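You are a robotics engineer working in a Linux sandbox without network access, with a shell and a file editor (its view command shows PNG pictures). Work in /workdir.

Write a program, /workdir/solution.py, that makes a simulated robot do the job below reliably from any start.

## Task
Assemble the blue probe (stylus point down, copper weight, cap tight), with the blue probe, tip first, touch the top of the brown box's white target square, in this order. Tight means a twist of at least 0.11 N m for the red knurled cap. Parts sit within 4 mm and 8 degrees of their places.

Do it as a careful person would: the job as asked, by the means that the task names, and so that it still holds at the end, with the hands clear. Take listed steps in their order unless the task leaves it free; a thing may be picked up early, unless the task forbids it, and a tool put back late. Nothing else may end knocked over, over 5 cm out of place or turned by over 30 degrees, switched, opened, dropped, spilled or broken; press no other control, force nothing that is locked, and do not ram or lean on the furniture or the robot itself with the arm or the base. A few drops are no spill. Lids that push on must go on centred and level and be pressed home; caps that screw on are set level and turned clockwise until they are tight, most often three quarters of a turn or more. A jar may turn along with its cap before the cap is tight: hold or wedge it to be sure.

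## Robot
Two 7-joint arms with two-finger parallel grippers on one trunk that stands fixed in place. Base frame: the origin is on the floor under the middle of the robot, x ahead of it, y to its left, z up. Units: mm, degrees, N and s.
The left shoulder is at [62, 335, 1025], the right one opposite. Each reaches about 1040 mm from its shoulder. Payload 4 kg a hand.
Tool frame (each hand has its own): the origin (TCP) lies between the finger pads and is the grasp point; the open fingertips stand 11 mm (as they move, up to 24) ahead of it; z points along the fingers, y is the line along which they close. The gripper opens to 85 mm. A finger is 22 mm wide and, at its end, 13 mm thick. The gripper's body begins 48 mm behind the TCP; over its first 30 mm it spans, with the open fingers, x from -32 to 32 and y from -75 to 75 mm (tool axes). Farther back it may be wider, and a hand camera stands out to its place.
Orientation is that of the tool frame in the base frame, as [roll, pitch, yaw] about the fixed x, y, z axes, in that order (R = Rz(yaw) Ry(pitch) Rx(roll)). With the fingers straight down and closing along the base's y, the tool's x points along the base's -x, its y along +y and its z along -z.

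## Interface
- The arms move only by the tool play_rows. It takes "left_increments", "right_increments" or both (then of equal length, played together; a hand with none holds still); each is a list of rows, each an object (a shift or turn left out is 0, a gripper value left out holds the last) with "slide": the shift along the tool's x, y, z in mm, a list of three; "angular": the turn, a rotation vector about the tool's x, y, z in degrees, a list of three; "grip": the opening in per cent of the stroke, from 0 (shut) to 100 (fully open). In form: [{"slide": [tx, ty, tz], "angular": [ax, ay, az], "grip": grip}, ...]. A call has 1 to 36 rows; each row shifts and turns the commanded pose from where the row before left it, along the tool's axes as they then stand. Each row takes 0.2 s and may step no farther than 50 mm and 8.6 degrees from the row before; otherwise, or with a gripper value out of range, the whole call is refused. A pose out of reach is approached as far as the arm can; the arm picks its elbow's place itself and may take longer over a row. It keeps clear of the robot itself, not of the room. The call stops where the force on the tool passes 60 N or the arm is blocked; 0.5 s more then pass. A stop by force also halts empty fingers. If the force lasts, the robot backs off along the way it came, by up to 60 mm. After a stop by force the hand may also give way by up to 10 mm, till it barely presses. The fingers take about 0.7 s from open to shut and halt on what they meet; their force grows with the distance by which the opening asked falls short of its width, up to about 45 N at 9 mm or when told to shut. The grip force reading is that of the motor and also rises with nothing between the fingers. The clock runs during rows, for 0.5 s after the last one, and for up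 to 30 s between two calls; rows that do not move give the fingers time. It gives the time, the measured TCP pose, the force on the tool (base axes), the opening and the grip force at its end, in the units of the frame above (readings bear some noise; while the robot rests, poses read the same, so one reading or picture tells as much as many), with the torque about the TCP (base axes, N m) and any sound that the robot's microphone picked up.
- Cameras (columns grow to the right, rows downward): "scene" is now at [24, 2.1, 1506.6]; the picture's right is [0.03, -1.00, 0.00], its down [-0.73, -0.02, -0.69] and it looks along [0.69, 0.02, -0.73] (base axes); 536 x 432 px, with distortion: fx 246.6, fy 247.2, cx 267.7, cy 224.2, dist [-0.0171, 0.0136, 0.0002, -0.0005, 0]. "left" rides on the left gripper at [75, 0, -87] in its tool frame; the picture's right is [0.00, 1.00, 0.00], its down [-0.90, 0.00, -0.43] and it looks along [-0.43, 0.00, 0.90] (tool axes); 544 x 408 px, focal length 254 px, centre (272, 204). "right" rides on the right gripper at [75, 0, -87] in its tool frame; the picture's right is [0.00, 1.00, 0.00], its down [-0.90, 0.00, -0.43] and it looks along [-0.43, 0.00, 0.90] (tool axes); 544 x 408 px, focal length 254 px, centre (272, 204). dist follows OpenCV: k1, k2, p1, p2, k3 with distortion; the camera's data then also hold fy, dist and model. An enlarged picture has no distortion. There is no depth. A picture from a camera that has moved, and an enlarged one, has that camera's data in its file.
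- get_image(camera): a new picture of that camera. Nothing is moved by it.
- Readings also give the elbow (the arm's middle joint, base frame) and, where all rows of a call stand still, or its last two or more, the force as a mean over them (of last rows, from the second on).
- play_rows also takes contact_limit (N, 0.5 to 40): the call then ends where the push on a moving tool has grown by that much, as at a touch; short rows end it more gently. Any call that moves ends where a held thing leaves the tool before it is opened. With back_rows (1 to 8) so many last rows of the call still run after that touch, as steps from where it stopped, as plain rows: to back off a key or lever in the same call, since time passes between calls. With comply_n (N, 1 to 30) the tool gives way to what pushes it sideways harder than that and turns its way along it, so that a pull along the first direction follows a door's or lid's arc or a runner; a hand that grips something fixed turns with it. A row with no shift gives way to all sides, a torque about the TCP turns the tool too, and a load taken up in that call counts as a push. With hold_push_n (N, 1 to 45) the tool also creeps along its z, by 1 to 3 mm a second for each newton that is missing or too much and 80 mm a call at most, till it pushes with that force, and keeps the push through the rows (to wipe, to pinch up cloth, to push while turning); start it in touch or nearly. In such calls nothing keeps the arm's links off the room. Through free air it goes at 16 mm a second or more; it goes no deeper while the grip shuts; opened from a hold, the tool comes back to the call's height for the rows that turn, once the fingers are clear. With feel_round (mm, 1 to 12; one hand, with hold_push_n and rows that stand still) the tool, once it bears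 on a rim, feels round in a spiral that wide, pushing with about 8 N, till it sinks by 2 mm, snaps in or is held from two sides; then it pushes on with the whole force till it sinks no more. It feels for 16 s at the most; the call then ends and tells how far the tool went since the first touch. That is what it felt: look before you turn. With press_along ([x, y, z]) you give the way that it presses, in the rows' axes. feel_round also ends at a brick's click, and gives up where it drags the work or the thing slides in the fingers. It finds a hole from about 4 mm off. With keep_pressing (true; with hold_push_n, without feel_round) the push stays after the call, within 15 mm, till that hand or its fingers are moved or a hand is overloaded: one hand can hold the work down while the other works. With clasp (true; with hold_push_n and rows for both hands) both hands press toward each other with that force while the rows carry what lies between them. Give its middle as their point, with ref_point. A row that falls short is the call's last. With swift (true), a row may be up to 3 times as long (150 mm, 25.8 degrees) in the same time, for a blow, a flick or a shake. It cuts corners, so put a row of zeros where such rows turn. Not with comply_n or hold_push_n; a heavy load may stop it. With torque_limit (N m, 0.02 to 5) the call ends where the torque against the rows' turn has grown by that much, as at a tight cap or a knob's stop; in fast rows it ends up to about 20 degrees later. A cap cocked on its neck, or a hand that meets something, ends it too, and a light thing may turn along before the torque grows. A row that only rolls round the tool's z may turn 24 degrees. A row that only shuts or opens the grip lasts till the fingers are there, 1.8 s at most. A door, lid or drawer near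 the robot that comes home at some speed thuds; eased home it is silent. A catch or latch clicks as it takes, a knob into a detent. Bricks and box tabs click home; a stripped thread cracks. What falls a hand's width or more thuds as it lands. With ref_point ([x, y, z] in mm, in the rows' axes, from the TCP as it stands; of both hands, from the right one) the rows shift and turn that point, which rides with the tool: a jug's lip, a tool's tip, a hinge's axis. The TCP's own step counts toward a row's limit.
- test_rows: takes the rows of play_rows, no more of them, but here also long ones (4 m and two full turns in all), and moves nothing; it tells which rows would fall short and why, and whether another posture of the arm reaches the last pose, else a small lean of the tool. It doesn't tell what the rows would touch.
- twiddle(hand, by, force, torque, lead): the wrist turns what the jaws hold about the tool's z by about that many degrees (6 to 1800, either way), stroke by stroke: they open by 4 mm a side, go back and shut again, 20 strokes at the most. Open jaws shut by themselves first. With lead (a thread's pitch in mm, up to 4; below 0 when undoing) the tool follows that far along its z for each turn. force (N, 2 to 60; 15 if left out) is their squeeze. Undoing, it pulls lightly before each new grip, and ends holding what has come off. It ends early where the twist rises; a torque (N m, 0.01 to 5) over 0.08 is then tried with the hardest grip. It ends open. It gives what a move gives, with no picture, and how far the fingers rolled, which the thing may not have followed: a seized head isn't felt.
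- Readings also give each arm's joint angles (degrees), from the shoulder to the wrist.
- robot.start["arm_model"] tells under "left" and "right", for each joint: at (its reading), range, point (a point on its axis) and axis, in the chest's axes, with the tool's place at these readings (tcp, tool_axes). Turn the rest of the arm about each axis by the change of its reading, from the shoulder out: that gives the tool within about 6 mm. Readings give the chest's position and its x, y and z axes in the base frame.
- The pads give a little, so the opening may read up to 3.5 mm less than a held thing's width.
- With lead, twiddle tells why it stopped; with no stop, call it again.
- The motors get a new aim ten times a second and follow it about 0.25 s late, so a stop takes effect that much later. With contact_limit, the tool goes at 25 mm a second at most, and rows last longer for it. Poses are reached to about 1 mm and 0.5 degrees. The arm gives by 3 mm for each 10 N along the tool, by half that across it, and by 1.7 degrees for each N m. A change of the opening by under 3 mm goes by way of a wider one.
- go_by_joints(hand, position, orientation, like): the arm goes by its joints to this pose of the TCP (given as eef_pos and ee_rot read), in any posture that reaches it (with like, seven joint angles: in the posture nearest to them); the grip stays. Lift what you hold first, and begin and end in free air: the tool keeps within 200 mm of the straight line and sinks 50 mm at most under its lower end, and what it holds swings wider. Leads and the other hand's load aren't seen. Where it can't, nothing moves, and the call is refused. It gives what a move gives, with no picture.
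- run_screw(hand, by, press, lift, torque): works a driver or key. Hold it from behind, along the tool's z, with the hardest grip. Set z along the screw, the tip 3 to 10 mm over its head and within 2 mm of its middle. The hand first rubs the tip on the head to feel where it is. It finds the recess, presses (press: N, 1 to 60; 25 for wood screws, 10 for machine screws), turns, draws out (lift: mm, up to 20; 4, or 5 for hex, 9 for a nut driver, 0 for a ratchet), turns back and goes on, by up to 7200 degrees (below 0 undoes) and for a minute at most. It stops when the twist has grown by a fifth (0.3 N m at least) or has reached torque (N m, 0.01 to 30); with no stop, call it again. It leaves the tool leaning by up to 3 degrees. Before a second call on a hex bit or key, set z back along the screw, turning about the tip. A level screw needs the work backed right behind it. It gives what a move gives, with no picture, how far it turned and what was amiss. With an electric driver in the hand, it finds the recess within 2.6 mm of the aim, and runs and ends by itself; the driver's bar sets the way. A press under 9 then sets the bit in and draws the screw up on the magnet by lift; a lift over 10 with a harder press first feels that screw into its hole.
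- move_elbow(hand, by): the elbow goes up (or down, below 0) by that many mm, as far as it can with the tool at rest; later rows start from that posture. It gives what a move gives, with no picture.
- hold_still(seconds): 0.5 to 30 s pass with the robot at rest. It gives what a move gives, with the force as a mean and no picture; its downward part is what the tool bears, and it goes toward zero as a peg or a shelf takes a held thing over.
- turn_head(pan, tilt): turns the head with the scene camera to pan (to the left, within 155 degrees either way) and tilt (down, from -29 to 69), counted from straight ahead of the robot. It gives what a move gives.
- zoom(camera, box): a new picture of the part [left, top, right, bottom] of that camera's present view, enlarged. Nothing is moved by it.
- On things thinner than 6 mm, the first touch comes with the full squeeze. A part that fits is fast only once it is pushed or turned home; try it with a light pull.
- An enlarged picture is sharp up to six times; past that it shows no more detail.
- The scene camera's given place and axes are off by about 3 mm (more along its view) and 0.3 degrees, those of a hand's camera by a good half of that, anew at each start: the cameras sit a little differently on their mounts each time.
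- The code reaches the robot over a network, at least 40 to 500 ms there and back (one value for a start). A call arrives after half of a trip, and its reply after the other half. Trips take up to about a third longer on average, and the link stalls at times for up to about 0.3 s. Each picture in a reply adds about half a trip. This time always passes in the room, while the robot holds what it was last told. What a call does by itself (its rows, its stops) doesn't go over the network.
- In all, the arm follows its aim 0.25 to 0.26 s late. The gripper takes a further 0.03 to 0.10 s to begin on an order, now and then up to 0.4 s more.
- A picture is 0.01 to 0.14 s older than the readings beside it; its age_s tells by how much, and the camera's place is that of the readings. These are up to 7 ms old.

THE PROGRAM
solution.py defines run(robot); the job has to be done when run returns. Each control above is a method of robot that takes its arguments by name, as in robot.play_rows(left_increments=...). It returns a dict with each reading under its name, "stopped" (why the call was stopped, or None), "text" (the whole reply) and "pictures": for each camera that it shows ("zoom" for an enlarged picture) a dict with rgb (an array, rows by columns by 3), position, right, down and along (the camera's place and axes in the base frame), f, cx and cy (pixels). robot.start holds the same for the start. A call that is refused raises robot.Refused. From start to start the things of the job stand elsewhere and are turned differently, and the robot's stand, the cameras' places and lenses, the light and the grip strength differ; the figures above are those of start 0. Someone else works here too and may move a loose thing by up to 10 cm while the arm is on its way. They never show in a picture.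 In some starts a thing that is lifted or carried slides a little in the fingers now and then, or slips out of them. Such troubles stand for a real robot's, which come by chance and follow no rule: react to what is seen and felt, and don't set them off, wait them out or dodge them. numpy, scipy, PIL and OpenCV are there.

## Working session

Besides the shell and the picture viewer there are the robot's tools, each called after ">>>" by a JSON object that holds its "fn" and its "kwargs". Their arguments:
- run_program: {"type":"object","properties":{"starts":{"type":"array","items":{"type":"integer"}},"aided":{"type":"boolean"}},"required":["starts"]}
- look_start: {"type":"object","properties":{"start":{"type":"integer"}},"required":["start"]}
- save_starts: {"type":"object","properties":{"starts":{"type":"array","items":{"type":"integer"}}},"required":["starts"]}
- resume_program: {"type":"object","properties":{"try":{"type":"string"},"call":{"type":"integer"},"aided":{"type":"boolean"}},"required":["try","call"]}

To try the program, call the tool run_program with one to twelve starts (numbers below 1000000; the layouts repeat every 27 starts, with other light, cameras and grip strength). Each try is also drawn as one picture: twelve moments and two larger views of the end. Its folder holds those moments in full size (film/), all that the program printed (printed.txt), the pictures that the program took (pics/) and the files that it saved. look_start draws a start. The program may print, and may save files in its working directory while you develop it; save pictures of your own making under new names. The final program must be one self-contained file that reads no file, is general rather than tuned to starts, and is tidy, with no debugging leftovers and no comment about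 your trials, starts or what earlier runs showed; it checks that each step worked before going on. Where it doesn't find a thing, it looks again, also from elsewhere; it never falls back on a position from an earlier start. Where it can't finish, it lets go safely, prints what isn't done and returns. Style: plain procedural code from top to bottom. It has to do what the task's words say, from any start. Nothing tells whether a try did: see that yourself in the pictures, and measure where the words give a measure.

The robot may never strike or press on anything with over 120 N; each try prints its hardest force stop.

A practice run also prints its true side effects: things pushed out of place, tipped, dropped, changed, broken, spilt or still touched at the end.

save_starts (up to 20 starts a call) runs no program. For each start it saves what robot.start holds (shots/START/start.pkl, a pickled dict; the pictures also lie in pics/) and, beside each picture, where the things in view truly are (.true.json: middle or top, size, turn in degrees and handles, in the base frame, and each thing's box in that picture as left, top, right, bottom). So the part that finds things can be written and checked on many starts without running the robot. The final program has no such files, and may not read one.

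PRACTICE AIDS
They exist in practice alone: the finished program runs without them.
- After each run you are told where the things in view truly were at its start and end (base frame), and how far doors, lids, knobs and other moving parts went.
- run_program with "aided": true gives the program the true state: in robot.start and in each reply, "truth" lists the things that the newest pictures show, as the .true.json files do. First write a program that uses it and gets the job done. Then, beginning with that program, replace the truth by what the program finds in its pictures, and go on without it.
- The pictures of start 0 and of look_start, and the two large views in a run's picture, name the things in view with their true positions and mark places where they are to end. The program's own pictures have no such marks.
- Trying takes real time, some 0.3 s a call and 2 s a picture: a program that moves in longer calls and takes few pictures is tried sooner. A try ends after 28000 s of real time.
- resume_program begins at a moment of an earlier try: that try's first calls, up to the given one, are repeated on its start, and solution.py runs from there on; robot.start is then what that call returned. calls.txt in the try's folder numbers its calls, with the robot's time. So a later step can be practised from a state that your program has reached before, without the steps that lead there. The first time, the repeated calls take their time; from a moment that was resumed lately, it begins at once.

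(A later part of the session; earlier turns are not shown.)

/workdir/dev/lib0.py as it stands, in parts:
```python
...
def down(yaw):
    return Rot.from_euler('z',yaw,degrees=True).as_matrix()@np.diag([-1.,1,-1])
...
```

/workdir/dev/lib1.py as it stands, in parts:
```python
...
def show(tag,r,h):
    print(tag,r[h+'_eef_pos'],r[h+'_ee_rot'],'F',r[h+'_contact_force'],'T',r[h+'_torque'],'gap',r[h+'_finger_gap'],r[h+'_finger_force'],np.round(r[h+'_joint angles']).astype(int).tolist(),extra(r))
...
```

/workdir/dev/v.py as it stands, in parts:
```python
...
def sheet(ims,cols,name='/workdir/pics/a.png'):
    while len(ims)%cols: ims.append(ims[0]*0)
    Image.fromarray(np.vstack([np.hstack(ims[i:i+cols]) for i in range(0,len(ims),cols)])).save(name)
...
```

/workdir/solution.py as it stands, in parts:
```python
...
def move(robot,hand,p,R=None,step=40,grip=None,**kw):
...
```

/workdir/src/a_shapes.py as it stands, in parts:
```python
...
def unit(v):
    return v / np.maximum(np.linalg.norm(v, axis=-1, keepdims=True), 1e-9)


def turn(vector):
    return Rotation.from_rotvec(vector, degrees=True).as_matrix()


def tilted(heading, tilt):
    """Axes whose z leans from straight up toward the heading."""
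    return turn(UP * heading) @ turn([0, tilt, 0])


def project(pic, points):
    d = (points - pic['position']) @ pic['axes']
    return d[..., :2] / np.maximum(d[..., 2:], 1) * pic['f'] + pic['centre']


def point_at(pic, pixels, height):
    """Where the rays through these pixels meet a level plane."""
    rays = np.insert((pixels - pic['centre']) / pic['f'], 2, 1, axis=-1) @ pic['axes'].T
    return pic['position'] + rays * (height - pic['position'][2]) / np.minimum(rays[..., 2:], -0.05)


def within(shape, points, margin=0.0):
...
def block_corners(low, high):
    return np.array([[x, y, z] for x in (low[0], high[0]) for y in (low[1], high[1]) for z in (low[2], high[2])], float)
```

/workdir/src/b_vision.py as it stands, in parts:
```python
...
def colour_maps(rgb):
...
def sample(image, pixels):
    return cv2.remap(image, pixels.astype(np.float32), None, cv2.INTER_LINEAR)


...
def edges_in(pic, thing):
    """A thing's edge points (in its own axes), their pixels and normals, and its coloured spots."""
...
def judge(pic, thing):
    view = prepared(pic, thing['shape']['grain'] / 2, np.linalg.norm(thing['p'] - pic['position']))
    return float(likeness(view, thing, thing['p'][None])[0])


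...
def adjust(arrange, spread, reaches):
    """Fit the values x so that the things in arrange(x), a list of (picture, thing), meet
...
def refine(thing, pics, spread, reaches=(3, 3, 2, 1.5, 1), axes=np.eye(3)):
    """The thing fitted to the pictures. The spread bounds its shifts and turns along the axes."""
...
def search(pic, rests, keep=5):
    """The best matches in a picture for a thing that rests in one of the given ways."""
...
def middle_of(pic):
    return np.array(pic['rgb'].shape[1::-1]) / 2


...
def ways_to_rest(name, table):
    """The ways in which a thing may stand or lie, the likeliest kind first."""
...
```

```bash
cd /workdir; cat > src/c_motion.py <<'E'

# ---------------------------------------------------------------- moving the arms

SIDE = dict(left=1, right=-1)
READINGS = {}           # the newest readings
AIM = {}                # per hand: the commanded pose, from which rows count
HELD = {}               # per hand: the thing in its fingers, in tool axes
WORLD = {}              # the things as last seen, and the table's height


class Setback(Exception):
    """A step did not work out."""


def frame(heading, tilt):
    """Tool axes: the camera toward the heading, the fingers raised toward it from straight down."""
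    return tilted(heading, -tilt) @ np.diag([1.0, -1.0, -1.0])


def tool_pose(hand):
    return (np.array(READINGS[hand + '_eef_pos'], float),
            Rotation.from_euler('xyz', READINGS[hand + '_ee_rot'], degrees=True).as_matrix())


def gap(hand):
    return READINGS[hand + '_finger_gap']


def other(hand):
    return 'left' if hand == 'right' else 'right'


def finger_reach(opening):
    return 23.5 - 12.5 * (max(opening, 0) / 85) ** 2.3


def hand_blocks(opening):
    """The hand as blocks in tool axes: both fingers with their links, then the body."""
    y = opening / 2
    finger = [((-11, y, -15), (11, y + 13, finger_reach(opening))),
              ((-18, y, -80), (18, y + 30, -15)), ((-14, 40, -95), (14, 75, -35))]
    mirrored = [((a[0], -b[1], a[2]), (b[0], -a[1], b[2])) for a, b in finger]
    return finger + mirrored + [((-20, -42, -105), (20, 42, -48)), ((-55, -18, -122), (100, 20, -85)),
                                ((-44, -44, -350), (44, 44, -105)), ((35, -45, -168), (78, 45, -140))]


def from_shoulder(hand, p, R):
    """The way from the shoulder to the wrist."""
    return p - 310 * R[:, 2] - [62, 335 * SIDE[hand], 1025]


def posture(hand, p, R):
    """How strained the arm is at a pose, and its joint angles there with the elbow up."""
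    upper, fore, side = 420, 314, SIDE[hand]
    way = from_shoulder(hand, p, R)
    span = np.linalg.norm(way)
    if not 255 < span < 728:
        return np.inf, None
    bearing = np.degrees(np.arctan2(way[1], way[0]))
    shoulder = 90 - np.degrees(np.arcsin(way[2] / span) + np.arccos((upper ** 2 + span ** 2 - fore ** 2) / (2 * upper * span)))
    elbow = 180 - np.degrees(np.arccos((upper ** 2 + fore ** 2 - span ** 2) / (2 * upper * fore)))
    wrist = tilted(bearing, shoulder + elbow).T @ R @ np.diag([-1, -1, 1])
    roll, bend, spin = np.degrees([np.arctan2(wrist[1, 2], wrist[0, 2]), np.arccos(np.clip(wrist[2, 2], -1, 1)),
                                   np.arctan2(wrist[2, 1], -wrist[2, 0])])
    if abs(roll) > 90:
        roll, bend, spin = roll % 360 - 180, -bend, spin % 360 - 180
    strain = ((max(span - 660, 0) / 35) ** 2 + (max(380 - span, 0) / 60) ** 2 + (max(-side * bearing - 30, 0) / 25) ** 2
              + (roll / 70) ** 2 + (bend / 105) ** 12 + (max(25 - abs(bend), 0) / 15) ** 2 + (spin / 130) ** 6)
    return strain, [-side * bearing, shoulder, 0, elbow, side * roll, bend, side * spin]


def eased(hand, p, R, pivot):
    """The pose, leant about the pivot just as far as it takes to be well within reach."""
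    axis = unit(np.cross(from_shoulder(hand, p, R), UP))
    for angle in range(0, 61, 3):
        lean = turn(axis * angle)
        pose = pivot + lean @ (p - pivot), lean @ R
        if np.linalg.norm(from_shoulder(hand, *pose)) < 695:
            break
    return pose


def rows_to(hand, p, R, step):
    p0, R0 = AIM[hand]
    swing = Rotation.from_matrix(R0.T @ R).as_rotvec(degrees=True)
    count = int(max(np.linalg.norm(p - p0) / step, np.linalg.norm(swing) / 6)) + 1
    return [dict(slide=((p - p0) @ R0 @ turn(swing * i / count) / count).tolist(), angular=(swing / count).tolist())
            for i in range(count)]


def play(robot, hand, rows, **options):
    READINGS.update(robot.play_rows(**{hand + '_increments': rows}, **options))
    return READINGS['stopped']


def slide(robot, hand, p, R=None, step=30, **options):
    """A straight move. Returns True if the tool got there, False if it was stopped."""
    p0, R0 = AIM[hand]
    R = R0 if R is None else R
    rows = rows_to(hand, p, R, step)
    for first in range(0, len(rows), 36):
        if play(robot, hand, rows[first:first + 36], **options) or 'out of reach' in READINGS['text']:
            here, axes = tool_pose(hand)
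            way = unit(p - p0)
            on_line = p0 + way * ((here - p0) @ way)
            AIM[hand] = (on_line if np.linalg.norm(on_line - here) < 4 else here), (R if np.allclose(R, R0) else axes)
            return False
    AIM[hand] = p, R
    return True


def shift(robot, hand, by, **options):
    return slide(robot, hand, AIM[hand][0] + by, **options)


def grip(robot, hand, opening):
    play(robot, hand, [dict(grip=min(opening / 0.85, 100))])


def wait(robot):
    READINGS.update(robot.hold_still(seconds=0.5))


def jump(robot, hand, p, R):
    like = posture(hand, p, R)[1]
    if like is None:
        raise Setback(f'the {hand} hand cannot reach there')
    READINGS.update(robot.go_by_joints(hand=hand, position=p.tolist(), like=[float(a) for a in like],
                                       orientation=Rotation.from_matrix(R).as_euler('xyz', degrees=True).tolist()))
    AIM[hand] = tool_pose(hand) if READINGS['stopped'] else (p, R)
    if READINGS['stopped']:
        raise Setback(f'the {hand} arm was stopped: {READINGS["stopped"]}')


def clear_height(hand):
    """The tool's height from which on the hand and its load pass over everything."""
    load = HELD[hand]['shape']['rounds'][0][0] if hand in HELD else 0
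    return WORLD['table'] + 175 - load


def above(hand, p, R, height):
    over = np.array([p[0], p[1], max(p[2], height)])
    return eased(hand, over, R, over)


def glide(robot, hand, p, R, **options):
    if np.allclose(AIM[hand][0], p) and np.allclose(AIM[hand][1], R):
        return
    if not slide(robot, hand, p, R, **options):
        raise Setback(f'the {hand} hand was stopped: {READINGS["stopped"] or "out of reach"}')


def rise(robot, hand, extra=0):
    if AIM[hand][0][2] < clear_height(hand) + extra - 1:
        glide(robot, hand, *above(hand, *AIM[hand], clear_height(hand) + extra))


def go_over(robot, hand, p, R):
    """Up, across, and down to the clear height above a pose."""
    rise(robot, hand)
    goal = above(hand, p, R, clear_height(hand))
    like = posture(hand, *goal)[1]
    rows = rows_to(hand, *goal, 30)
    if (like is None or len(rows) > 36 or np.abs(np.subtract(like, READINGS[hand + '_joint angles'])).max() > 110
            or 'would fall short' in robot.test_rows(**{hand + '_increments': rows})['text']):
        rise(robot, hand, 60)
        jump(robot, hand, *above(hand, p, R, clear_height(hand) + 60))
    glide(robot, hand, *goal)


def park(robot, hand):
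    """High up at the side, out of the head camera's way."""
    p = np.array([274, 588 * SIDE[hand], 1150.0])
    if np.linalg.norm(AIM[hand][0] - p) > 5:
        rise(robot, hand, 60)
        jump(robot, hand, p, frame(50 * SIDE[hand], 0))


def settle(robot, hand, p):
    """Trim the tool's place till it stands over p."""
    for _ in range(4):
        miss = (p - tool_pose(hand)[0]) * [1, 1, 0]
        if np.linalg.norm(miss) < 0.7:
            return
        shift(robot, hand, 0.7 * miss)

E
cat > src/d_look.py <<'E'

# ---------------------------------------------------------------- looking

CAMERAS = {}            # per camera: its wide view (for a hand: in tool axes) and its mounting error
SURE = 0.45             # the likeness from which on a thing counts as seen


def camera_data(picture):
    return dict(rgb=picture['rgb'], f=picture['f'], centre=np.array([picture['cx'], picture['cy']]) - 0.5,
                position=np.array(picture['position'], float),
                axes=np.column_stack([picture['right'], picture['down'], picture['along']]))


def corrected(pic, error):
    return dict(pic, position=pic['position'] + pic['axes'] @ error[:3], axes=pic['axes'] @ turn(error[3:]))


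def begin(robot):
    for store in (READINGS, AIM, HELD, WORLD, CAMERAS):
        store.clear()
    READINGS.update(robot.start)
    WORLD['table'] = 800.0
    for camera, picture in robot.start['pictures'].items():
        CAMERAS[camera] = dict(camera_data(picture), error=np.zeros(6))
    for hand in SIDE:
        p, R = AIM[hand] = tool_pose(hand)
        CAMERAS[hand].update(position=(CAMERAS[hand]['position'] - p) @ R, axes=R.T @ CAMERAS[hand]['axes'])


def blank_out(pic, pixels):
    hull = cv2.convexHull(np.clip(pixels, -9000, 9000).astype(np.int32))
    cv2.fillConvexPoly(pic['free'], hull, 0)
    cv2.polylines(pic['free'], [hull], True, 0, 9)


def photograph(robot, camera, point, width, hide_hand=True):
    """An enlarged picture that spans this many mm round a point."""
    view = CAMERAS[camera]
    size = 2 * middle_of(view)
    if camera in SIDE:
        wait(robot)
        p, R = tool_pose(camera)
        view = dict(view, position=p + R @ view['position'], axes=R @ view['axes'])
    elif np.any(np.abs(project(view, point) / size - 0.5) > 0.4):
        x, y, z = point - view['position']
        robot.turn_head(pan=float(np.degrees(np.arctan2(y, x))), tilt=float(min(np.degrees(np.arctan2(-z, np.hypot(x, y))), 68)))
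        view.update(camera_data(robot.get_image(camera=camera)['pictures'][camera]))
    span = size * np.clip(width * view['f'] / np.linalg.norm(point - view['position']) / size[0], 1 / 6, 1)
    corner = np.clip(project(view, point) - span / 2, 0, size - span)
    reply = robot.zoom(camera=camera, box=[int(round(v)) for v in (*corner, *(corner + span))])
    pic = corrected(camera_data(reply['pictures']['zoom']), view['error'])
    pic.update(maps={}, free=np.ones(pic['rgb'].shape[:2], np.float32))
    if camera in SIDE and hide_hand:
        for block in hand_blocks(gap(camera))[:7]:
            blank_out(pic, project(pic, p + block_corners(*block) @ R.T))
    return pic


def view_pose(hand, point, spin, tilt=0):
    """A pose from which the hand's camera sees the point; spins give views from different sides."""
    x, y, _ = from_shoulder(hand, point, np.eye(3))
    R = frame(np.degrees(np.arctan2(y, x)), tilt) @ turn(UP * spin)
    p, R = eased(hand, point - R[:, 2] * max(clear_height(hand) - point[2], 70), R, point)
    return p - R[:, 2] * max(clear_height(hand) - p[2], 0) / -R[2, 2], R


def nearer_hand(point):
    return min(SIDE, key=lambda hand: posture(hand, *view_pose(hand, point, 0))[0] - 1e-3 * SIDE[hand] * point[1])


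def look_from_above(robot, hand, point, width, spin=0, tilt=0):
    park(robot, other(hand))
    if gap(hand) < 80:
        rise(robot, hand)
        grip(robot, hand, 85)
    go_over(robot, hand, *view_pose(hand, point, spin, tilt))
    return photograph(robot, hand, point, width)


def survey(robot, point):
    for hand in SIDE:
        park(robot, hand)
    WORLD['survey'] = photograph(robot, 'scene', point, 540)
    return WORLD['survey']


def round_about(point, radius, count):
    return [point + turn(UP * 360 * i / count) @ [radius, 0, 0] for i in range(count)]


def pictures_near(robot, point, by_hand):
    """Pictures to search in: first of the point itself, then from elsewhere and further out."""
    point = np.array([point[0], point[1], WORLD['table'] + 30])
    yield survey(robot, point)
    if by_hand:
        yield look_from_above(robot, nearer_hand(point), point + 90 * UP, 330)
    for place in round_about(point, 300, 8):
        yield survey(robot, place)
    if by_hand:
        for place in round_about(WORLD['stand']['p'], 150, 6):
            yield look_from_above(robot, nearer_hand(place), place + 30 * UP, 330)


def matches_in(pic, name):
    """What looks like the named thing in a picture, the best first."""
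    for rests in ways_to_rest(name, WORLD['table']):
        for thing in search(pic, rests):
            if thing['score'] > SURE and in_place(name, thing):
                yield thing


def in_place(name, thing):
    """The square has to lie on the box, and the rest within the arms' field of work."""
    if name == 'square':
        return within(BOX, (thing['p'] - 10 * UP - WORLD['box']['p']) @ WORLD['box']['R'], 8)
    return name == 'stand' or np.linalg.norm(thing['p'] - WORLD['stand']['p']) < 450


def spot(robot, name, point):
    """Find a large thing with the head camera."""
    for pic in pictures_near(robot, point, False):
        thing = refine(WORLD[name], [pic], WORLD[name]['spread']) if name in WORLD else None
        if thing is None or thing['score'] < 0.6:
            thing = next(matches_in(pic, name), None)
        if thing:
            WORLD[name] = thing
            return thing
    raise Setback(f'the {name} is nowhere to be seen')


def inspect(robot, name, point):
    """The exact pose of a thing near this point, from two sides, or None if it isn't there."""
    hand = nearer_hand(point)
    first = look_from_above(robot, hand, point, 220, -45)
    guess = next(matches_in(first, name), None)
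    if guess is None:
        return None
    second = look_from_above(robot, hand, guess['p'], 130, 45)
    sight = guess['p'] - first['position']
    starts = [dict(guess, p=guess['p'] + sight * lower / -sight[2]) for lower in (0, -5, 5, -30, 30)]
    thing = max((refine(s, [first, second], (5, 5, 3) + guess['spread'][3:]) for s in starts), key=lambda t: t['score'])
    return thing if thing['score'] > SURE * 0.8 else None


def locate(robot, name):
    """Search for a small thing and measure where it is."""
    for pic in pictures_near(robot, WORLD.get(name, WORLD['stand'])['p'], True):
        tried = []
        for guess in matches_in(pic, name):
            pixel = project(pic, guess['p'])
            if all(np.linalg.norm(pixel - t) > 30 for t in tried):
                tried.append(pixel)
                thing = inspect(robot, name, guess['p'])
                if thing:
                    WORLD[name] = thing
                    return thing
    raise Setback(f'the {name} is nowhere to be seen')


def calibrate(robot):
    """Measure the probe in its stand with both hands, and with that how the cameras sit."""
    scene = CAMERAS['scene']
    guess = spot(robot, 'stand', point_at(scene, middle_of(scene), WORLD['table']))
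    shots = [(hand, look_from_above(robot, hand, guess['p'], 130, spin, tilt))
             for hand in SIDE for spin, tilt in ((-75, 0), (0, 40), (75, 0))]
    rough = [refine(guess, [pic], (9, 9, 1, 0.1, 0.1, 0.1), (8, 8, 5, 3, 2)) for _, pic in shots]
    start = np.median([t['p'] for t in rough], axis=0)

    def arrange(x):
        errors = dict(zip(SIDE, (x[3:9], x[9:])))
        return [(corrected(pic, errors[hand]), dict(guess, p=start + x[:3])) for hand, pic in shots]

    x = adjust(arrange, (9, 9, 1.5) + (2, 2, 2, 0.2, 0.2, 0.2) * 2, (6, 4, 3, 2, 1.5, 1, 1))
    if np.median([judge(*pair) for pair in arrange(x)]) < SURE:
        del WORLD['stand']
        raise Setback('the probe does not show clearly to the hands')
    stand = WORLD['stand'] = dict(guess, p=start + x[:3])
    WORLD['table'] = stand['p'][2] - 88
    CAMERAS['left']['error'] += x[3:9]
    CAMERAS['right']['error'] += x[9:]
    scene['error'][:3] += (stand['p'] - guess['p']) @ scene['axes']

E
cat > src/e_handle.py <<'E'

# ---------------------------------------------------------------- choosing poses

# Per part: its width, how far down its axis the pads reach, how far ahead of the TCP
# its axis passes, and the angles between fingers and axis at which it can be handled.
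GRIPS = dict(stylus=dict(width=14, down_to=-3, ahead=17.5, angles=range(20, 101, 10)),
             weight=dict(width=14, down_to=-2, ahead=17.5, angles=range(20, 101, 10)),
             cap=dict(width=31, down_to=-5, ahead=12, angles=range(0, 101, 10)),
             probe=dict(width=26, down_to=-9, ahead=12, angles=(75, 85, 90)))
CELL = 2.0              # of the height maps, which span 700 mm round the stand


def map_heights(target=None):
    """Height maps of what the hands must miss, each with a price for every point that dips in."""
    table, stand, box = WORLD['table'], WORLD['stand']['p'], WORLD['box']
    steps = np.arange(-700, 700, CELL)
    ground = np.dstack([*np.meshgrid(stand[0] + steps, stand[1] + steps), np.full((len(steps),) * 2, table)])
    radius = np.linalg.norm((ground - stand)[..., :2], axis=-1)
    known = np.select([radius < 16, radius < 20, within(BOX, (ground + UP * 30 - box['p']) @ box['R'])], [130, 60, 66])

    # Whatever else stands out from the dark table is taken to be as tall as its picture allows.
    pic = dict(WORLD['survey'], free=np.ones_like(WORLD['survey']['free']))
    if target:
        blank_out(pic, edges_in(pic, target)[1])
    brightness = cv2.blur(pic['rgb'].max(axis=2).astype(np.float32), (3, 3))
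    clutter = (brightness > 1.9 * np.percentile(brightness, 25)) * (colour_maps(pic['rgb'])['brown'] < 0.5) * pic['free']
    clutter = cv2.morphologyEx(clutter, cv2.MORPH_OPEN, np.ones((5, 5)))
    layers = [sample(clutter, project(pic, ground + UP * h)) > 0.5 for h in range(4, 40, 8)]
    unknown = 8 * np.cumprod(layers, axis=0).sum(axis=0)

    def widened(heights, mm):
        kernel = cv2.getStructuringElement(cv2.MORPH_ELLIPSE, (2 * int(mm / CELL) + 1,) * 2)
        heights = cv2.dilate(heights.astype(np.float32), kernel)
        return table + heights + mm * (heights > 0)

    WORLD['heights'] = [(widened(known, 4), 3.0), (widened(known, 14), 0.1), (widened(unknown, 4), 0.1)]


def hand_points(opening):
    grids = [np.meshgrid(*(np.linspace(a, b, int((b - a) / 14) + 2) for a, b in zip(*block))) for block in hand_blocks(opening)]
    return np.vstack([np.column_stack([g.ravel() for g in grid]) for grid in grids])


def effort(hand, p, R, points):
    """How awkward a pose is for the arm and how crowded it is there."""
    strain = posture(hand, p, R)[0]
    if strain < np.inf:
        points = p + points @ R.T
        column, row = np.clip((points - WORLD['stand']['p'] + 700)[:, :2] / CELL + 0.5, 0, 1400 / CELL - 1).astype(int).T
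        strain += sum(price * np.sum(points[:, 2] < heights[row, column]) for heights, price in WORLD['heights'])
    return strain


def upright_at(hand, goal, offset, angle, points):
    """The easiest pose that holds a part upright at the goal: (effort, p, R)."""
    poses = [(goal - R @ offset, R) for R in (frame(heading, angle) for heading in range(0, 360, 10))]
    return min(((effort(hand, p, R, points), p, R) for p, R in poses), key=lambda option: option[0])


def grip_offset(name, angle, ahead):
    """Where a part's origin lies in tool axes when it is gripped at this angle."""
    c, s = np.cos(np.radians(angle)), np.sin(np.radians(angle))
    pad_end = (finger_reach(GRIPS[name]['width']) - 4 - ahead) * c + 7 * s + 4
    return UP * ahead - np.array([s, 0, -c]) * (GRIPS[name]['down_to'] + pad_end)


def plan_grasp(name, thing):
    """The easiest way to take a part such that it can go upright into the probe: (hand, p, R)."""
    width, axis = GRIPS[name]['width'], thing['R'][:, 2]
    points, mouth = hand_points(width + 18), WORLD['stand']['p'] + UP * 36
    upright = abs(axis[2]) > 0.95
    axes = [UP] if upright else [axis, -axis] if name == 'weight' else [axis]
    options = []
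    for hand in SIDE:
        for angle in GRIPS[name]['angles']:
            later = upright_at(hand, mouth, grip_offset(name, angle, GRIPS[name]['ahead']), angle, points)[0]
            for x, y, z in axes:
                for spin in range(0, 360, 10):
                    R = tilted(np.degrees(np.arctan2(y, x)), np.degrees(np.arccos(z))) @ frame(spin, angle)
                    if R[2, 2] > -0.6:
                        continue
                    # The fingertips must stay above what a lying part rests on.
                    room = width / 2 - 1.5 - 7 * abs(R[2, 0]) - (width / 2 + 18) * abs(R[2, 1])
                    bite = min(finger_reach(width) - GRIPS[name]['ahead'], np.inf if upright else (room - 4) / -R[2, 2] + 4)
                    p = thing['p'] - R @ grip_offset(name, angle, finger_reach(width) - bite)
                    cost = later + (angle / 45) ** 2 + max(5.5 - bite, 0) ** 3
                    options.append((cost + effort(hand, p, R, points), hand, p, R))
    cost, hand, p, R = min(options, key=lambda option: option[0])
    if cost > 150:
        raise Setback(f'no hand can get at the {name}')
    return hand, p, R


# ---------------------------------------------------------------- taking and placing

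def in_tool_axes(hand, thing):
    p, R = tool_pose(hand)
    return dict(thing, p=(thing['p'] - p) @ R, R=R.T @ thing['R'])


def held_thing(hand):
    p, R = tool_pose(hand)
    return dict(HELD[hand], p=p + R @ HELD[hand]['p'], R=R @ HELD[hand]['R'])


def held_angle(hand):
    x, _, z = HELD[hand]['R'][:, 2]
    return np.degrees(np.arctan2(x, -z))


def lower_to(robot, hand, p, R, spare=3):
    """Go down to a pose, giving up at a touch on the way."""
    if not slide(robot, hand, p, R, step=5, contact_limit=5):
        if np.linalg.norm(tool_pose(hand)[0] - p) > spare:
            raise Setback(f'the {hand} hand was stopped on its way down')
        shift(robot, hand, UP)


def close_on(robot, hand, name, thing, shape):
    grip(robot, hand, 0)
    if not -4.5 < gap(hand) - GRIPS[name]['width'] < 2.5:
        raise Setback(f'the fingers did not close on the {name}')
    held = in_tool_axes(hand, thing)
    x, _, z = held['R'][:, 2] * (np.sign(held['R'][0, 2]) if name == 'weight' else 1)
    HELD[hand] = dict(name=name, shape=shape, p=held['p'] * [1, 0, 1], R=turn([0, np.degrees(np.arctan2(x, z)), 0]),
                      taken_at=AIM[hand])


def pick_up(robot, name, thing, shape):
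    """Take a part that has been located. Returns the hand that holds it."""
    map_heights(thing)
    hand, p, R = plan_grasp(name, thing)
    park(robot, other(hand))
    go_over(robot, hand, p, R)
    grip(robot, hand, GRIPS[name]['width'] + 18)
    lower_to(robot, hand, p + UP * 30, R)
    now = refine(thing, [photograph(robot, hand, thing['p'], 90)], (3, 3, 0.3, 1, 1, 2))
    if now['score'] < SURE * 0.7 or np.linalg.norm(now['p'] - thing['p']) > 4:
        raise Setback(f'the {name} is no longer where it was')
    p = p + now['p'] - thing['p']
    lower_to(robot, hand, p, R)
    settle(robot, hand, p)
    close_on(robot, hand, name, now, shape)
    glide(robot, hand, AIM[hand][0] + UP * 35, R, step=8)
    return hand


def check_grip(robot, hand):
    """Make sure that the part is still in the fingers, and measure how it sits there."""
    name = HELD[hand]['name']
    thing = held_thing(hand)
    pic = photograph(robot, hand, thing['p'], 4.5 * GRIPS[name]['width'], hide_hand=False)
    if gap(hand) < GRIPS[name]['width'] - 5:
        raise Setback(f'the {name} has left the fingers')
    thing, R = held_thing(hand), tool_pose(hand)[1]
    fits = []
    for sunk, swung in [(s, a) for s in (0, 4, 8) for a in (0, -12, 12)]:
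        start = dict(thing, p=thing['p'] - UP * sunk, R=turn(R[:, 1] * swung) @ thing['R'])
        fit = refine(start, [pic], (1.5, 0.4, 1.5, 0.3, 4, 0.3), axes=R)
        fits.append(dict(fit, merit=fit['score'] - 0.004 * sunk - 0.002 * abs(swung)))
    best = max(fits, key=lambda fit: fit['merit'])
    if best['score'] > SURE * 0.5:
        HELD[hand] = in_tool_axes(hand, best)


def bring_over(robot, hand, goal, hover):
    """Carry the held part till it hangs upright, this far above the goal. Returns the pose at the goal."""
    points = hand_points(gap(hand))
    rise(robot, hand)
    check_grip(robot, hand)
    _, p, R = upright_at(hand, goal, HELD[hand]['p'], held_angle(hand), points)
    heading = np.degrees(np.arctan2(R[0, 1], -R[1, 1]))
    go_over(robot, hand, p, R)
    glide(robot, hand, p + UP * hover, R, step=10)
    check_grip(robot, hand)
    R = frame(heading, held_angle(hand))
    p = goal - R @ HELD[hand]['p']
    glide(robot, hand, p + UP * hover, R, step=10)
    return p, R


def lower_into(robot, hand, p, entry, force=3):
    """Lower the held part to the tool's place p; its last mm, so many as entry, are a close fit."""
    for _ in range(2):
        slide(robot, hand, np.append(AIM[hand][0][:2], p[2] + entry + 3), step=5, contact_limit=force)
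        settle(robot, hand, p)
        shift(robot, hand, UP * (p[2] - AIM[hand][0][2]), step=1.5, contact_limit=force)
        if gap(hand) < GRIPS[HELD[hand]['name']]['width'] - 5:
            raise Setback(f'the {HELD[hand]["name"]} has left the fingers')
        if tool_pose(hand)[0][2] < p[2] + entry - 2.5:
            return
        shift(robot, hand, UP * 4)
    raise Setback(f'the {HELD[hand]["name"]} does not go in')


def let_go(robot, hand):
    grip(robot, hand, gap(hand) + 18)
    HELD.pop(hand, None)
    wait(robot)
    glide(robot, hand, AIM[hand][0] + UP * 35, AIM[hand][1], step=10)


def recover(robot):
    """After a setback: set down what is still held, and get both hands clear."""
    for hand in sorted(SIDE, key=lambda h: -AIM[h][0][2]):
        if hand in HELD and gap(hand) > GRIPS[HELD[hand]['name']]['width'] - 5:
            p, R = HELD[hand]['taken_at']
            if np.linalg.norm(AIM[hand][0] - p) > 10:
                go_over(robot, hand, p, R)
                slide(robot, hand, p, R, step=5, contact_limit=4)
        HELD.pop(hand, None)
        if gap(hand) < 80 and AIM[hand][0][2] < clear_height(hand):
            let_go(robot, hand)
        park(robot, hand)

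E
cat > src/f_job.py <<'E'

# ---------------------------------------------------------------- the job

def look_into_probe(robot, hand):
    """A picture from straight above the probe's mouth."""
    mouth = WORLD['stand']['p'] + UP * 30
    R = view_pose(hand, mouth, 0, 25)[1]
    eye = R @ CAMERAS[hand]['position']
    go_over(robot, hand, np.append(mouth[:2] - eye[:2], clear_height(hand)), R)
    return photograph(robot, hand, mouth, 40)


def insert(robot, name, shape):
    """Drop the stylus or the weight into the barrel."""
    spot(robot, 'box', WORLD.get('box', WORLD['stand'])['p'])
    hand = pick_up(robot, name, locate(robot, name), shape)
    lower_end = shape['rounds'][0][0]
    rim = WORLD['stand']['p'] + UP * 30
    p, R = bring_over(robot, hand, rim + UP * (1 - GRIPS[name]['down_to']), -lower_end + 10)
    lower_into(robot, hand, p, 4 if name == 'stylus' else 11)
    let_go(robot, hand)
    look_into_probe(robot, hand)


def cap_on_probe(robot, hand):
    """The cap as it sits on the probe, or None."""
    cap = dict(shape=CAP, p=WORLD['stand']['p'] + UP * 32, R=np.eye(3))
    pics = [look_from_above(robot, hand, cap['p'], 70, spin) for spin in (-45, 45)]
    cap = max((refine(dict(cap, p=cap['p'] + UP * h), pics, (2, 2, 3, 4, 4, 1)) for h in (-4, 1, 6)), key=lambda t: t['score'])
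    return cap if cap['score'] > SURE else None


def set_cap(robot):
    spot(robot, 'box', WORLD['box']['p'])
    hand = pick_up(robot, 'cap', locate(robot, 'cap'), CAP)
    p, R = bring_over(robot, hand, WORLD['stand']['p'] + UP * 32, 20)
    lower_into(robot, hand, p, 7.5)
    let_go(robot, hand)
    cap = cap_on_probe(robot, hand)
    if cap is None:
        raise Setback('the cap does not sit on the probe')
    WORLD['cap'] = cap


def plan_hands():
    """Which hand turns the cap from above, and which holds the barrel from the side."""
    stand, points = WORLD['stand']['p'], hand_points(50)
    plans = []
    for hand in SIDE:
        over = upright_at(hand, stand + UP * 33, grip_offset('cap', 0, 12), 0, points)
        beside = upright_at(other(hand), stand, grip_offset('probe', 85, 12), 85, points)
        plans.append((over[0] + beside[0], hand, over[1:], beside[1:]))
    return min(plans, key=lambda plan: plan[0])[1:]


def hold_barrel(robot, hand, p, R):
    go_over(robot, hand, p, R)
    grip(robot, hand, 50)
    lower_to(robot, hand, p, R)
    settle(robot, hand, p)
    close_on(robot, hand, 'probe', WORLD['stand'], CLOSED_PROBE)


def tighten_cap(robot):
    spot(robot, 'box', WORLD['box']['p'])
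    map_heights()
    turner, (p, R), beside = plan_hands()
    hold_barrel(robot, other(turner), *beside)
    go_over(robot, turner, p, R)
    grip(robot, turner, 45)
    lower_to(robot, turner, p, R)
    settle(robot, turner, p)
    for _ in range(6):
        READINGS.update(robot.twiddle(hand=turner, by=1080, force=25, torque=0.2, lead=1.5))
        AIM[turner] = tool_pose(turner)
        if 'rose to the torque' in READINGS['text']:
            break
    let_go(robot, turner)
    park(robot, turner)
    let_go(robot, other(turner))
    cap = cap_on_probe(robot, other(turner))


def touch_square(robot):
    spot(robot, 'box', WORLD['box']['p'])
    WORLD.setdefault('square', WORLD['box'])
    square = locate(robot, 'square')
    map_heights()
    turner, _, beside = plan_hands()
    hand = other(turner)
    park(robot, turner)
    hold_barrel(robot, hand, *beside)
    glide(robot, hand, AIM[hand][0] + UP * 60, AIM[hand][1], step=8)
    p, R = bring_over(robot, hand, square['p'] + UP * 78, 20)
    photograph(robot, hand, square['p'], 90)
    slide(robot, hand, p - UP * 20, step=2, contact_limit=2.5)
    photograph(robot, hand, square['p'], 90)
    p, R = bring_over(robot, hand, WORLD['stand']['p'], 60)
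    lower_into(robot, hand, p, 8, 5)
    let_go(robot, hand)


def run(robot):
    begin(robot)
    steps = [('the probe is not found', calibrate, ()), ('the stylus is not in', insert, ('stylus', STYLUS)),
             ('the weight is not in', insert, ('weight', WEIGHT)), ('the cap is not on', set_cap, ()),
             ('the cap is not tight', tighten_cap, ()), ('the square is not touched', touch_square, ())]
    for undone, step, arguments in steps:
        for _ in range(3):
            try:
                step(robot, *arguments)
                break
            except (Setback, robot.Refused) as setback:
                print('Setback:', setback)
                recover(robot)
        else:
            print('Not done:', undone)
            return
    recover(robot)
    print('Done.')
E
cat > dev/harness.py <<'E'


# ======== development harness (not part of the final program)
import pickle as _pk, time as _time, traceback as _tb
_LOG=[]; _TXT=[]; _T={}
_TN={'stylus':('steel stylus',27),'weight':('copper weight',0),'cap':('red knurled cap',0),'stand':('blue probe',9),'probe':('blue probe',9),'box':('brown test box',30),'square':('white target square',2.5)}
def _say(*a): _TXT.append(f"{READINGS.get('clock',0):6.1f} "+' '.join(str(x) for x in a))
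def _r(v,n=1): return np.round(np.array(v,float),n).tolist()
def _err(name,t):
    if t is None: return 'None'
    n,z=_TN[name]; tr=_T.get(n); a=t['R'][:,2]
    s=f"{name} p{_r(t['p'])} tilt {np.degrees(np.arccos(np.clip(a[2],-1,1))):.1f} score {t.get('score',0):.2f}"
    if tr: s+=f" ERR{_r(t['p']-a*z-tr['centre'])} truetilt {tr['tilt']}"
    return s
class _Robot:
    def __init__(s,r): s.r=r; s.start=r.start; s.Refused=r.Refused; s.n=0
    def __getattr__(s,k):
        def call(**kw):
            s.n+=1
            try: r=getattr(s.r,k)(**kw)
            except s.Refused as e: _say(f'#{s.n} REFUSED',k,e); raise
            if 'truth' in r: _T.update({t['name']:t for t in r['truth']})
            h=kw.get('hand') or next((x.split('_')[0] for x in kw if x.endswith('increments')),None)
            if k=='test_rows': _say(f'   #{s.n} test',h,'SHORT '+r['text'][:200] if 'would fall short' in r['text'] else 'ok')
            elif h:
                ex=[l[:230] for l in r['text'].split('\n') if not l.startswith(('left_','right_','chest','head','clock')) and 'joints allow' not in l]
                _TXT.append(f"{r['clock']:6.1f}    #{s.n} {k[:4]} {h[0]} {r[h+'_eef_pos']} {_r(r[h+'_ee_rot'],0)} F{r[h+'_contact_force']} gap {r[h+'_finger_gap']} j{[int(x) for x in r[h+'_joint angles']]} {ex or ''}")
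            return r
        return call
def _slim(t): return {k:v for k,v in t.items()} if t else t
def _wrap(name,after):
    f=globals()[name]
    def g(*a,**k):
        r=f(*a,**k); after(r,*a,**k); return r
    globals()[name]=g
import sys as _sys
def _caller():
    f=_sys._getframe(); out=[]
    while f:
        if f.f_code.co_name not in ('g','_caller','_photo','<listcomp>','<lambda>','call') and f.f_code.co_filename==_caller.__code__.co_filename: out.append(f.f_code.co_name)
        f=f.f_back
    return out
def _photo(pic,robot,camera,point,width,**k):
    pic['id']=len(_LOG)
    _LOG.append(dict({k:pic[k] for k in ('position','axes','f','centre')},png=cv2.imencode('.png',pic['rgb'])[1],free=cv2.imencode('.png',(pic['free']*255).astype(np.uint8))[1],camera=camera,point=point,truth=dict(_T),by=_caller(),fits=[],table=WORLD['table'],
        tool={h:tool_pose(h) for h in SIDE},gap={h:gap(h) for h in SIDE},held={h:dict(v) for h,v in HELD.items()},world={k:v for k,v in WORLD.items() if k not in('survey','heights')}))
    _say(f"pic {pic['id']} {camera} {'<'.join(_caller()[:3])}")
def _refined(t,thing,pics,*a,**k):
    for p in pics:
        if 'id' in p: _LOG[p['id']]['fits'].append(t)
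_wrap('photograph',_photo); _wrap('refine',_refined)
_wrap('spot',lambda t,robot,name,p:_say('spot',_err(name,t)))
_wrap('inspect',lambda t,robot,name,p:_say('inspect',_r(p,0),_err(name,t)))
_wrap('calibrate',lambda t,robot:_say('calib',_err('stand',WORLD['stand']),{c:_r(CAMERAS[c]['error'],2) for c in CAMERAS}))
_wrap('check_grip',lambda t,robot,h:_say('grip',_r(HELD[h]['p']),round(held_angle(h),1),_err(HELD[h]['name'],held_thing(h))))
_wrap('close_on',lambda t,robot,h,*a:_say('closed',_r(HELD[h]['p']),round(held_angle(h),1)))
_wrap('cap_on_probe',lambda t,*a:_say('cap_on',_err('cap',t),_r(t['p']-WORLD['stand']['p']) if t else ''))
_wrap('plan_grasp',lambda t,*a:_say('plan',t[0],_r(t[1]),'z',_r(t[2][:,2],2),'x',_r(t[2][:,0],2)))
_print=print
def print(*a): _say('PRINT',*a); _print(f"{READINGS.get('clock',0):.0f}s",*a)
_run=run
def run(robot):
    t0=_time.time(); c0=_time.process_time(); r=_Robot(robot)
    try: _run(r)
    except Exception: _say(_tb.format_exc()); _print(_tb.format_exc()[-600:])
    _print(f'{r.n} calls {len(_LOG)} pics real {_time.time()-t0:.0f}s cpu {_time.process_time()-c0:.0f}s')
    open('log.txt','w').write('\n'.join(_TXT)+'\n'); _pk.dump(_LOG,open('log.pkl','wb'))
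E
cat > build.sh <<'E'
#!/bin/bash
cd /workdir; cat src/?_*.py > solution.py
[ "$1" = final ] || cat dev/harness.py >> solution.py
python -c "exec(open('solution.py').read())" && wc -l solution.py
E
chmod +x build.sh; ./build.sh
```

```text
1062 solution.py
```

>>> {"fn": "run_program", "kwargs": {"starts": [0], "aided": true}}

```text
start 0: the program ran to its end; ended at 560 s after 281 calls; force stops 0; side effects: none; picture: runs/013_start0/film.png
truly, at the start (base frame, mm): steel stylus middle [663.0, -31.0, 839.0], turned -55.0 degrees; copper weight middle [693.0, -74.0, 844.0], turned -55.0 degrees; red knurled cap middle [658.0, 111.0, 809.0], turned -15.0 degrees; blue probe middle [610.0, 40.0, 879.0], turned -90.0 degrees; white target square middle [710.0, 216.0, 862.0], turned -132.0 degrees; green target square middle [630.0, 272.0, 862.0], turned -80.0 degrees
truly, at the end (base frame, mm): steel stylus middle [611.0, 40.0, 845.0], turned -53.0 degrees; red knurled cap middle [610.0, 40.0, 916.0], turned 42.0 degrees; blue probe middle [610.0, 40.0, 879.0], turned -99.0 degrees; white target square middle [709.0, 216.0, 862.0], turned -132.0 degrees
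truly, parts that move: blue camera button slides from 0 (shut) to 4 (open) mm: -0 at the start, -0 to -0 on the way, -0 at the end; green start button slides from 0 (shut) to 4 (open) mm: -0 at the start, -0 to -0 on the way, -0 at the end; red power switch turns from 0 (shut) to 90 (open) degrees: 90 at the start, 90 to 90 on the way, 90 at the end
226s Setback: the cap is no longer where it was
560s Done.
281 calls 50 pics real 654s cpu 29s
```

```bash
cd /workdir; wc -l src/*; grep -v '#[0-9]* \(play\|hold\|test\|go_b\)' runs/013_start0/log.txt | grep -v ' pic ' | cut -c1-420; grep -c stopped runs/013_start0/log.txt; grep 'stopped\|SHORT\|reach' runs/013_start0/log.txt | cut -c1-260
```

```text
  110 src/a_shapes.py
  182 src/b_vision.py
  186 src/c_motion.py
  182 src/d_look.py
  215 src/e_handle.py
  120 src/f_job.py
  995 total
  16.2 spot stand p[611.8, 43.2, 888.0] tilt 0.0 score 0.90 ERR[1.8, 3.2, 0.0] truetilt 0
  62.3 calib stand p[609.7, 39.5, 887.8] tilt 0.0 score 0.90 ERR[-0.3, -0.5, -0.2] truetilt 0 {'scene': [3.69, 1.68, -1.36, 0.0, 0.0, 0.0], 'right': [-0.39, -0.01, -1.04, 0.09, 0.06, 0.05], 'left': [0.29, 0.38, -1.04, -0.13, -0.04, 0.04]}
  71.4 spot box p[663.7, 239.6, 860.3] tilt 0.0 score 0.94 ERR[-0.3, 0.6, 0.3] truetilt 0
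  88.2 inspect [662.0, -31.0, 865.0] stylus p[662.0, -31.2, 865.2] tilt 4.0 score 0.60 ERR[0.6, -1.3, -0.7] truetilt 2
  88.2 plan left [656.9, -28.2, 886.8] z [0.3, -0.17, -0.94] x [0.81, -0.47, 0.34]
 113.2 closed [-1.9, 0.0, 22.9] 16.0
 117.4 grip [-4.4, 0.5, 25.9] 18.4 stylus p[658.4, -27.5, 1008.9] tilt 1.7 score 0.53 ERR[-0.9, 0.1, -4.1] truetilt 2
 121.8 grip [-6.5, 0.6, 29.0] 18.3 stylus p[606.2, 40.1, 990.7] tilt 0.6 score 0.47 ERR[-1.8, -0.2, -8.3] truetilt 1
 140.5 spot box p[662.8, 239.5, 861.1] tilt 0.0 score 0.96 ERR[-1.1, 0.5, 1.1] truetilt 0
 157.7 inspect [724.0, -79.0, 814.0] weight p[693.1, -75.0, 841.8] tilt 0.4 score 0.82 ERR[0.1, -1.0, -2.2] truetilt 0
 157.7 plan left [688.5, -71.2, 864.3] z [0.26, -0.22, -0.94] x [0.72, -0.6, 0.34]
 173.4 closed [-1.3, 0.0, 22.5] 19.4
 177.6 grip [-4.0, 0.4, 25.3] 19.5 weight p[691.1, -73.7, 963.7] tilt 0.6 score 0.80 ERR[-1.9, 0.3, -6.3] truetilt 0
 182.2 grip [-4.9, 0.5, 29.7] 9.1 weight p[611.0, 38.8, 939.5] tilt 10.2 score 0.75 ERR[-1.0, -0.2, -10.5] truetilt 1
 201.0 spot box p[662.3, 239.1, 861.7] tilt 0.1 score 0.96 ERR[-1.7, 0.1, 1.7] truetilt 0
 214.8 inspect [630.0, 106.0, 839.0] cap p[658.3, 110.5, 809.2] tilt 0.9 score 0.85 ERR[0.3, -0.5, 0.2] truetilt 0
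 214.8 plan left [658.3, 110.5, 826.5] z [0.0, 0.0, -1.0] x [0.34, -0.94, 0.0]
 225.5 PRINT Setback: the cap is no longer where it was
 234.4 spot box p[662.1, 239.2, 861.8] tilt 0.1 score 0.96 ERR[-1.8, 0.2, 1.8] truetilt 0
 248.2 inspect [714.0, 135.0, 839.0] cap p[745.6, 140.9, 809.0] tilt 0.4 score 0.92 ERR[0.6, -0.1, 0.0] truetilt 0
 248.2 plan left [744.6, 142.7, 827.2] z [0.09, -0.15, -0.98] x [0.49, -0.85, 0.17]
 262.7 closed [-1.9, -0.0, 18.8] 10.5
 267.2 grip [-1.0, 0.2, 17.3] 10.6 cap p[747.2, 142.3, 967.6] tilt 5.4 score 0.73 ERR[0.2, -0.7, 0.6] truetilt 6
 273.2 grip [-0.2, 0.4, 16.9] 13.5 cap p[611.1, 39.2, 941.3] tilt 2.8 score 0.71 ERR[1.1, -0.8, 1.3] truetilt 0
 291.1 cap_on cap p[610.4, 39.6, 921.0] tilt 1.2 score 0.82 ERR[0.4, -0.4, 0.0] truetilt 0 [0.7, 0.1, 33.2]
 296.4 spot box p[662.1, 239.2, 861.8] tilt 0.1 score 0.96 ERR[-1.9, 0.2, 1.8] truetilt 0
 315.0 closed [-2.7, -0.0, 12.3] 84.9
 391.3    #204 twid l [610.4, 39.9, 934.3] [180.0, 0.0, 150.0] F[-0.1, 0.1, -0.4] gap 45.5 j[12, 53, -41, 52, 32, 82, 165] ['fingers rolled: 900.0', 'strokes: 6']
 428.6    #205 twid l [609.5, 39.6, 934.1] [-180.0, -0.0, -36.0] F[-0.1, -0.2, 0.3] gap 45.5 j[26, 47, -4, 54, 3, 77, 6] ['fingers rolled: 171.0', 'strokes: 4', 'stopped: the twist at the wrist rose to the torque asked for']
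 460.8 cap_on cap p[609.7, 38.4, 917.8] tilt 1.2 score 0.82 ERR[-0.3, -0.6, 1.8] truetilt 0 [-0.0, -1.1, 30.0]
 467.1 spot box p[662.1, 239.1, 861.8] tilt 0.1 score 0.96 ERR[-1.9, 0.1, 1.8] truetilt 0
 480.8 inspect [709.0, 216.0, 866.0] square p[709.9, 215.7, 863.8] tilt 3.3 score 0.85 ERR[-0.3, -0.4, -0.7] truetilt 0
 504.3 closed [-2.1, 0.0, 12.0] 85.1
 509.1 grip [-0.5, 0.4, 10.4] 84.8 probe p[610.1, 38.0, 1048.4] tilt 0.2 score 0.66 ERR[-0.9, -0.9, 1.4] truetilt 0
 515.6 grip [-0.0, 0.6, 10.0] 84.7 probe p[711.4, 215.2, 962.3] tilt 0.3 score 0.67 ERR[-1.6, -1.7, 2.3] truetilt 0
 527.1 grip [-0.9, 0.7, 10.6] 84.5 probe p[708.8, 216.1, 1048.2] tilt 0.6 score 0.65 ERR[-1.1, -0.9, 1.2] truetilt 0
 534.3 grip [-0.2, 0.4, 9.9] 84.8 probe p[608.8, 37.6, 949.4] tilt 0.3 score 0.66 ERR[-0.2, -1.5, 2.4] truetilt 0
 560.3 PRINT Done.
4
 277.7    #176 play l [605.0, 39.9, 939.0] [-180.0, -13.0, 0.0] F[0.0, -0.1, -0.1] gap 31.0 j[21, 40, -19, 71, 23, 60, -45] ["stopped in row 7 (left hand): the force on the tool changed by as much as was asked; the commanded pose now lies on the row's line, as
 428.6    #205 twid l [609.5, 39.6, 934.1] [-180.0, -0.0, -36.0] F[-0.1, -0.2, 0.3] gap 45.5 j[26, 47, -4, 54, 3, 77, 6] ['fingers rolled: 171.0', 'strokes: 4', 'stopped: the twist at the wrist rose to the torque asked for']
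 522.9    #258 play r [700.6, 211.1, 934.6] [-180.0, -85.0, 30.0] F[0.1, -0.3, 0.2] gap 25.8 j[48, 61, 4, 86, -19, -53, 6] ["stopped in row 18 (right hand): the force on the tool changed by as much as was asked; the commanded pose now lies on the row's line, a
 542.9    #273 play r [603.1, 31.6, 891.1] [179.0, -85.0, 51.0] F[-0.7, -1.4, -0.3] gap 25.8 j[18, 60, -2, 119, 30, -83, 1] ["stopped in row 8 (right hand): the force on the tool changed by as much as was asked; the commanded pose now lies on the row's line, a
```

View /workdir/runs/013_start0/film.png

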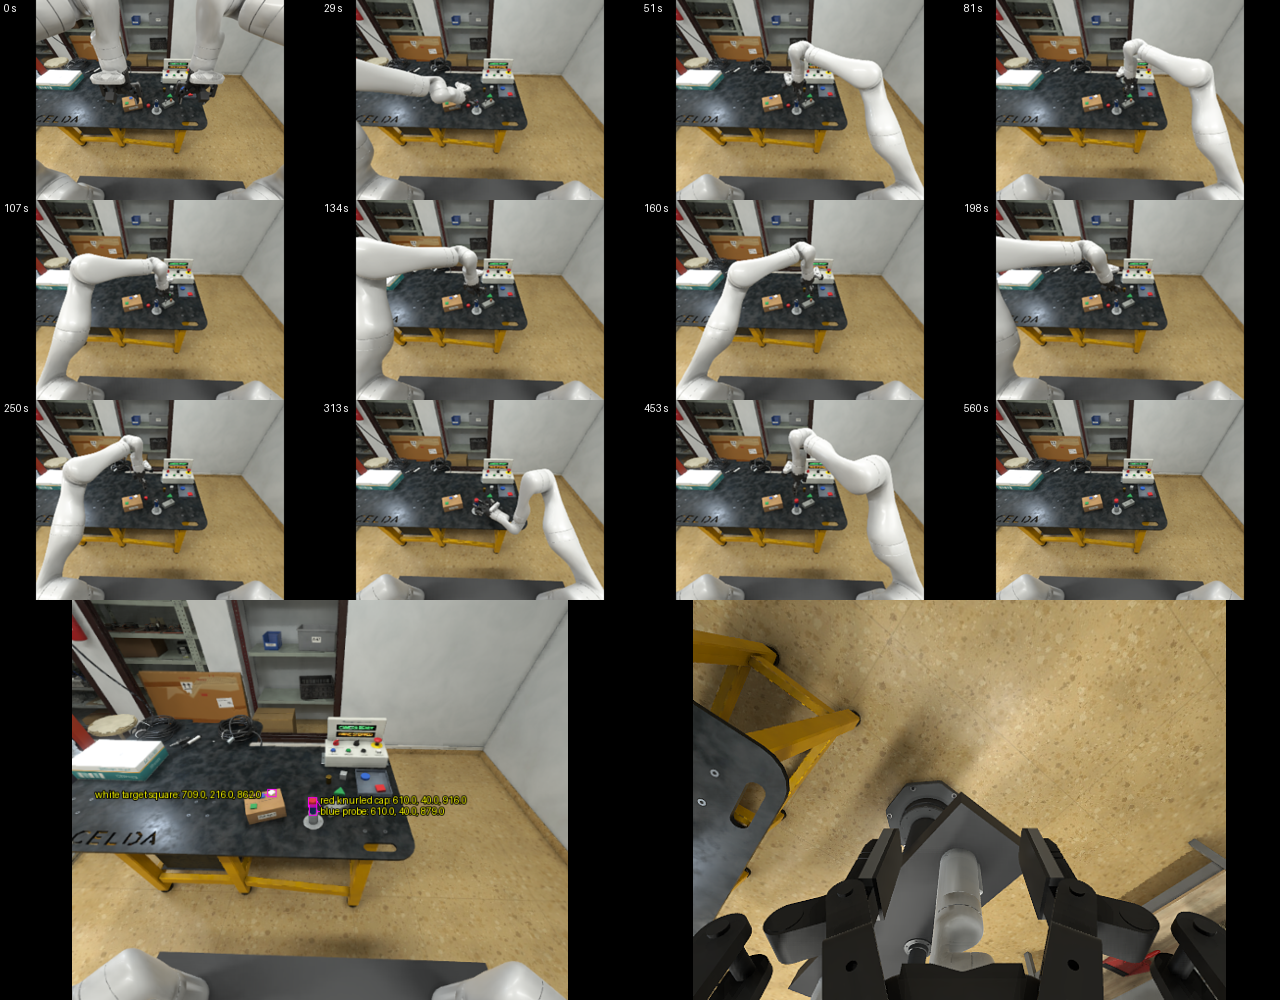

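```bash
cd /workdir; cat >> dev/v.py <<'E'
def load(run):
    L=pickle.load(open(glob.glob(f'/workdir/runs/{run}*/log.pkl')[0],'rb'))
    for i,e in enumerate(L):
        e['rgb']=cv2.imdecode(e['png'],1); e['free']=cv2.imdecode(e['free'],0).astype(np.float32)/255; e['maps']={}; e['id']=i
    return L
def whole(e,things,scale=0.7,text=''):
    im=e['rgb'].copy(); im[e['free']<0.5]=im[e['free']<0.5]//2+np.array([0,0,50],np.uint8)
    for t,col in zip(things,[(0,255,0),(255,255,0),(255,0,255)]):
        for u in edges_in(e,t)[1]: cv2.circle(im,(int(u[0]*16),int(u[1]*16)),22,col,-1,cv2.LINE_AA,4)
    im=cv2.resize(im,(int(544*scale),int(408*scale)),interpolation=cv2.INTER_AREA)
    cv2.putText(im,text,(2,12),0,0.42,(255,255,0),1,cv2.LINE_AA); return im
E
cat > dev/show.py <<'E'
exec(open('/workdir/dev/v.py').read())
# show.py run cols scale ids...
run=sys.argv[1]; L=load(run); ids=[int(x) for x in sys.argv[4:]] or range(len(L)); ims=[]
for i in ids:
    e=L[i]; F=sorted(e['fits'],key=lambda t:-t['score'])[:1]
    ims.append(whole(e,F,float(sys.argv[3]),f"{i} {e['by'][0]} {F[0]['score']:.2f}" if F else f"{i} {e['by'][0]}"))
sheet(ims,int(sys.argv[2]))
E
grep ' pic ' runs/013_start0/log.txt | awk '{printf "%s:%s ", $3,$5}' | sed 's/look_from_above<//g;s/<[a-z_<]*//g'; python dev/show.py 013 4 0.85 1 2 9 10 11 12 13 14 17 19 20 21 22 34 35 39
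```

```text
0:survey 1:calibrate 2:calibrate 3:calibrate 4:calibrate 5:calibrate 6:calibrate 7:survey 8:survey 9:inspect 10:inspect 11:pick_up 12:check_grip 13:check_grip 14:look_into_probe 15:survey 16:survey 17:inspect 18:inspect 19:pick_up 20:check_grip 21:check_grip 22:look_into_probe 23:survey 24:survey 25:inspect 26:inspect 27:pick_up 28:survey 29:survey 30:inspect 31:inspect 32:pick_up 33:check_grip 34:check_grip 35:cap_on_probe 36:cap_on_probe 37:survey 38:cap_on_probe 39:cap_on_probe 40:survey 41:survey 42:inspect 43:inspect 44:check_grip 45:check_grip 46:touch_square 47:touch_square 48:check_grip 49:check_grip 
```

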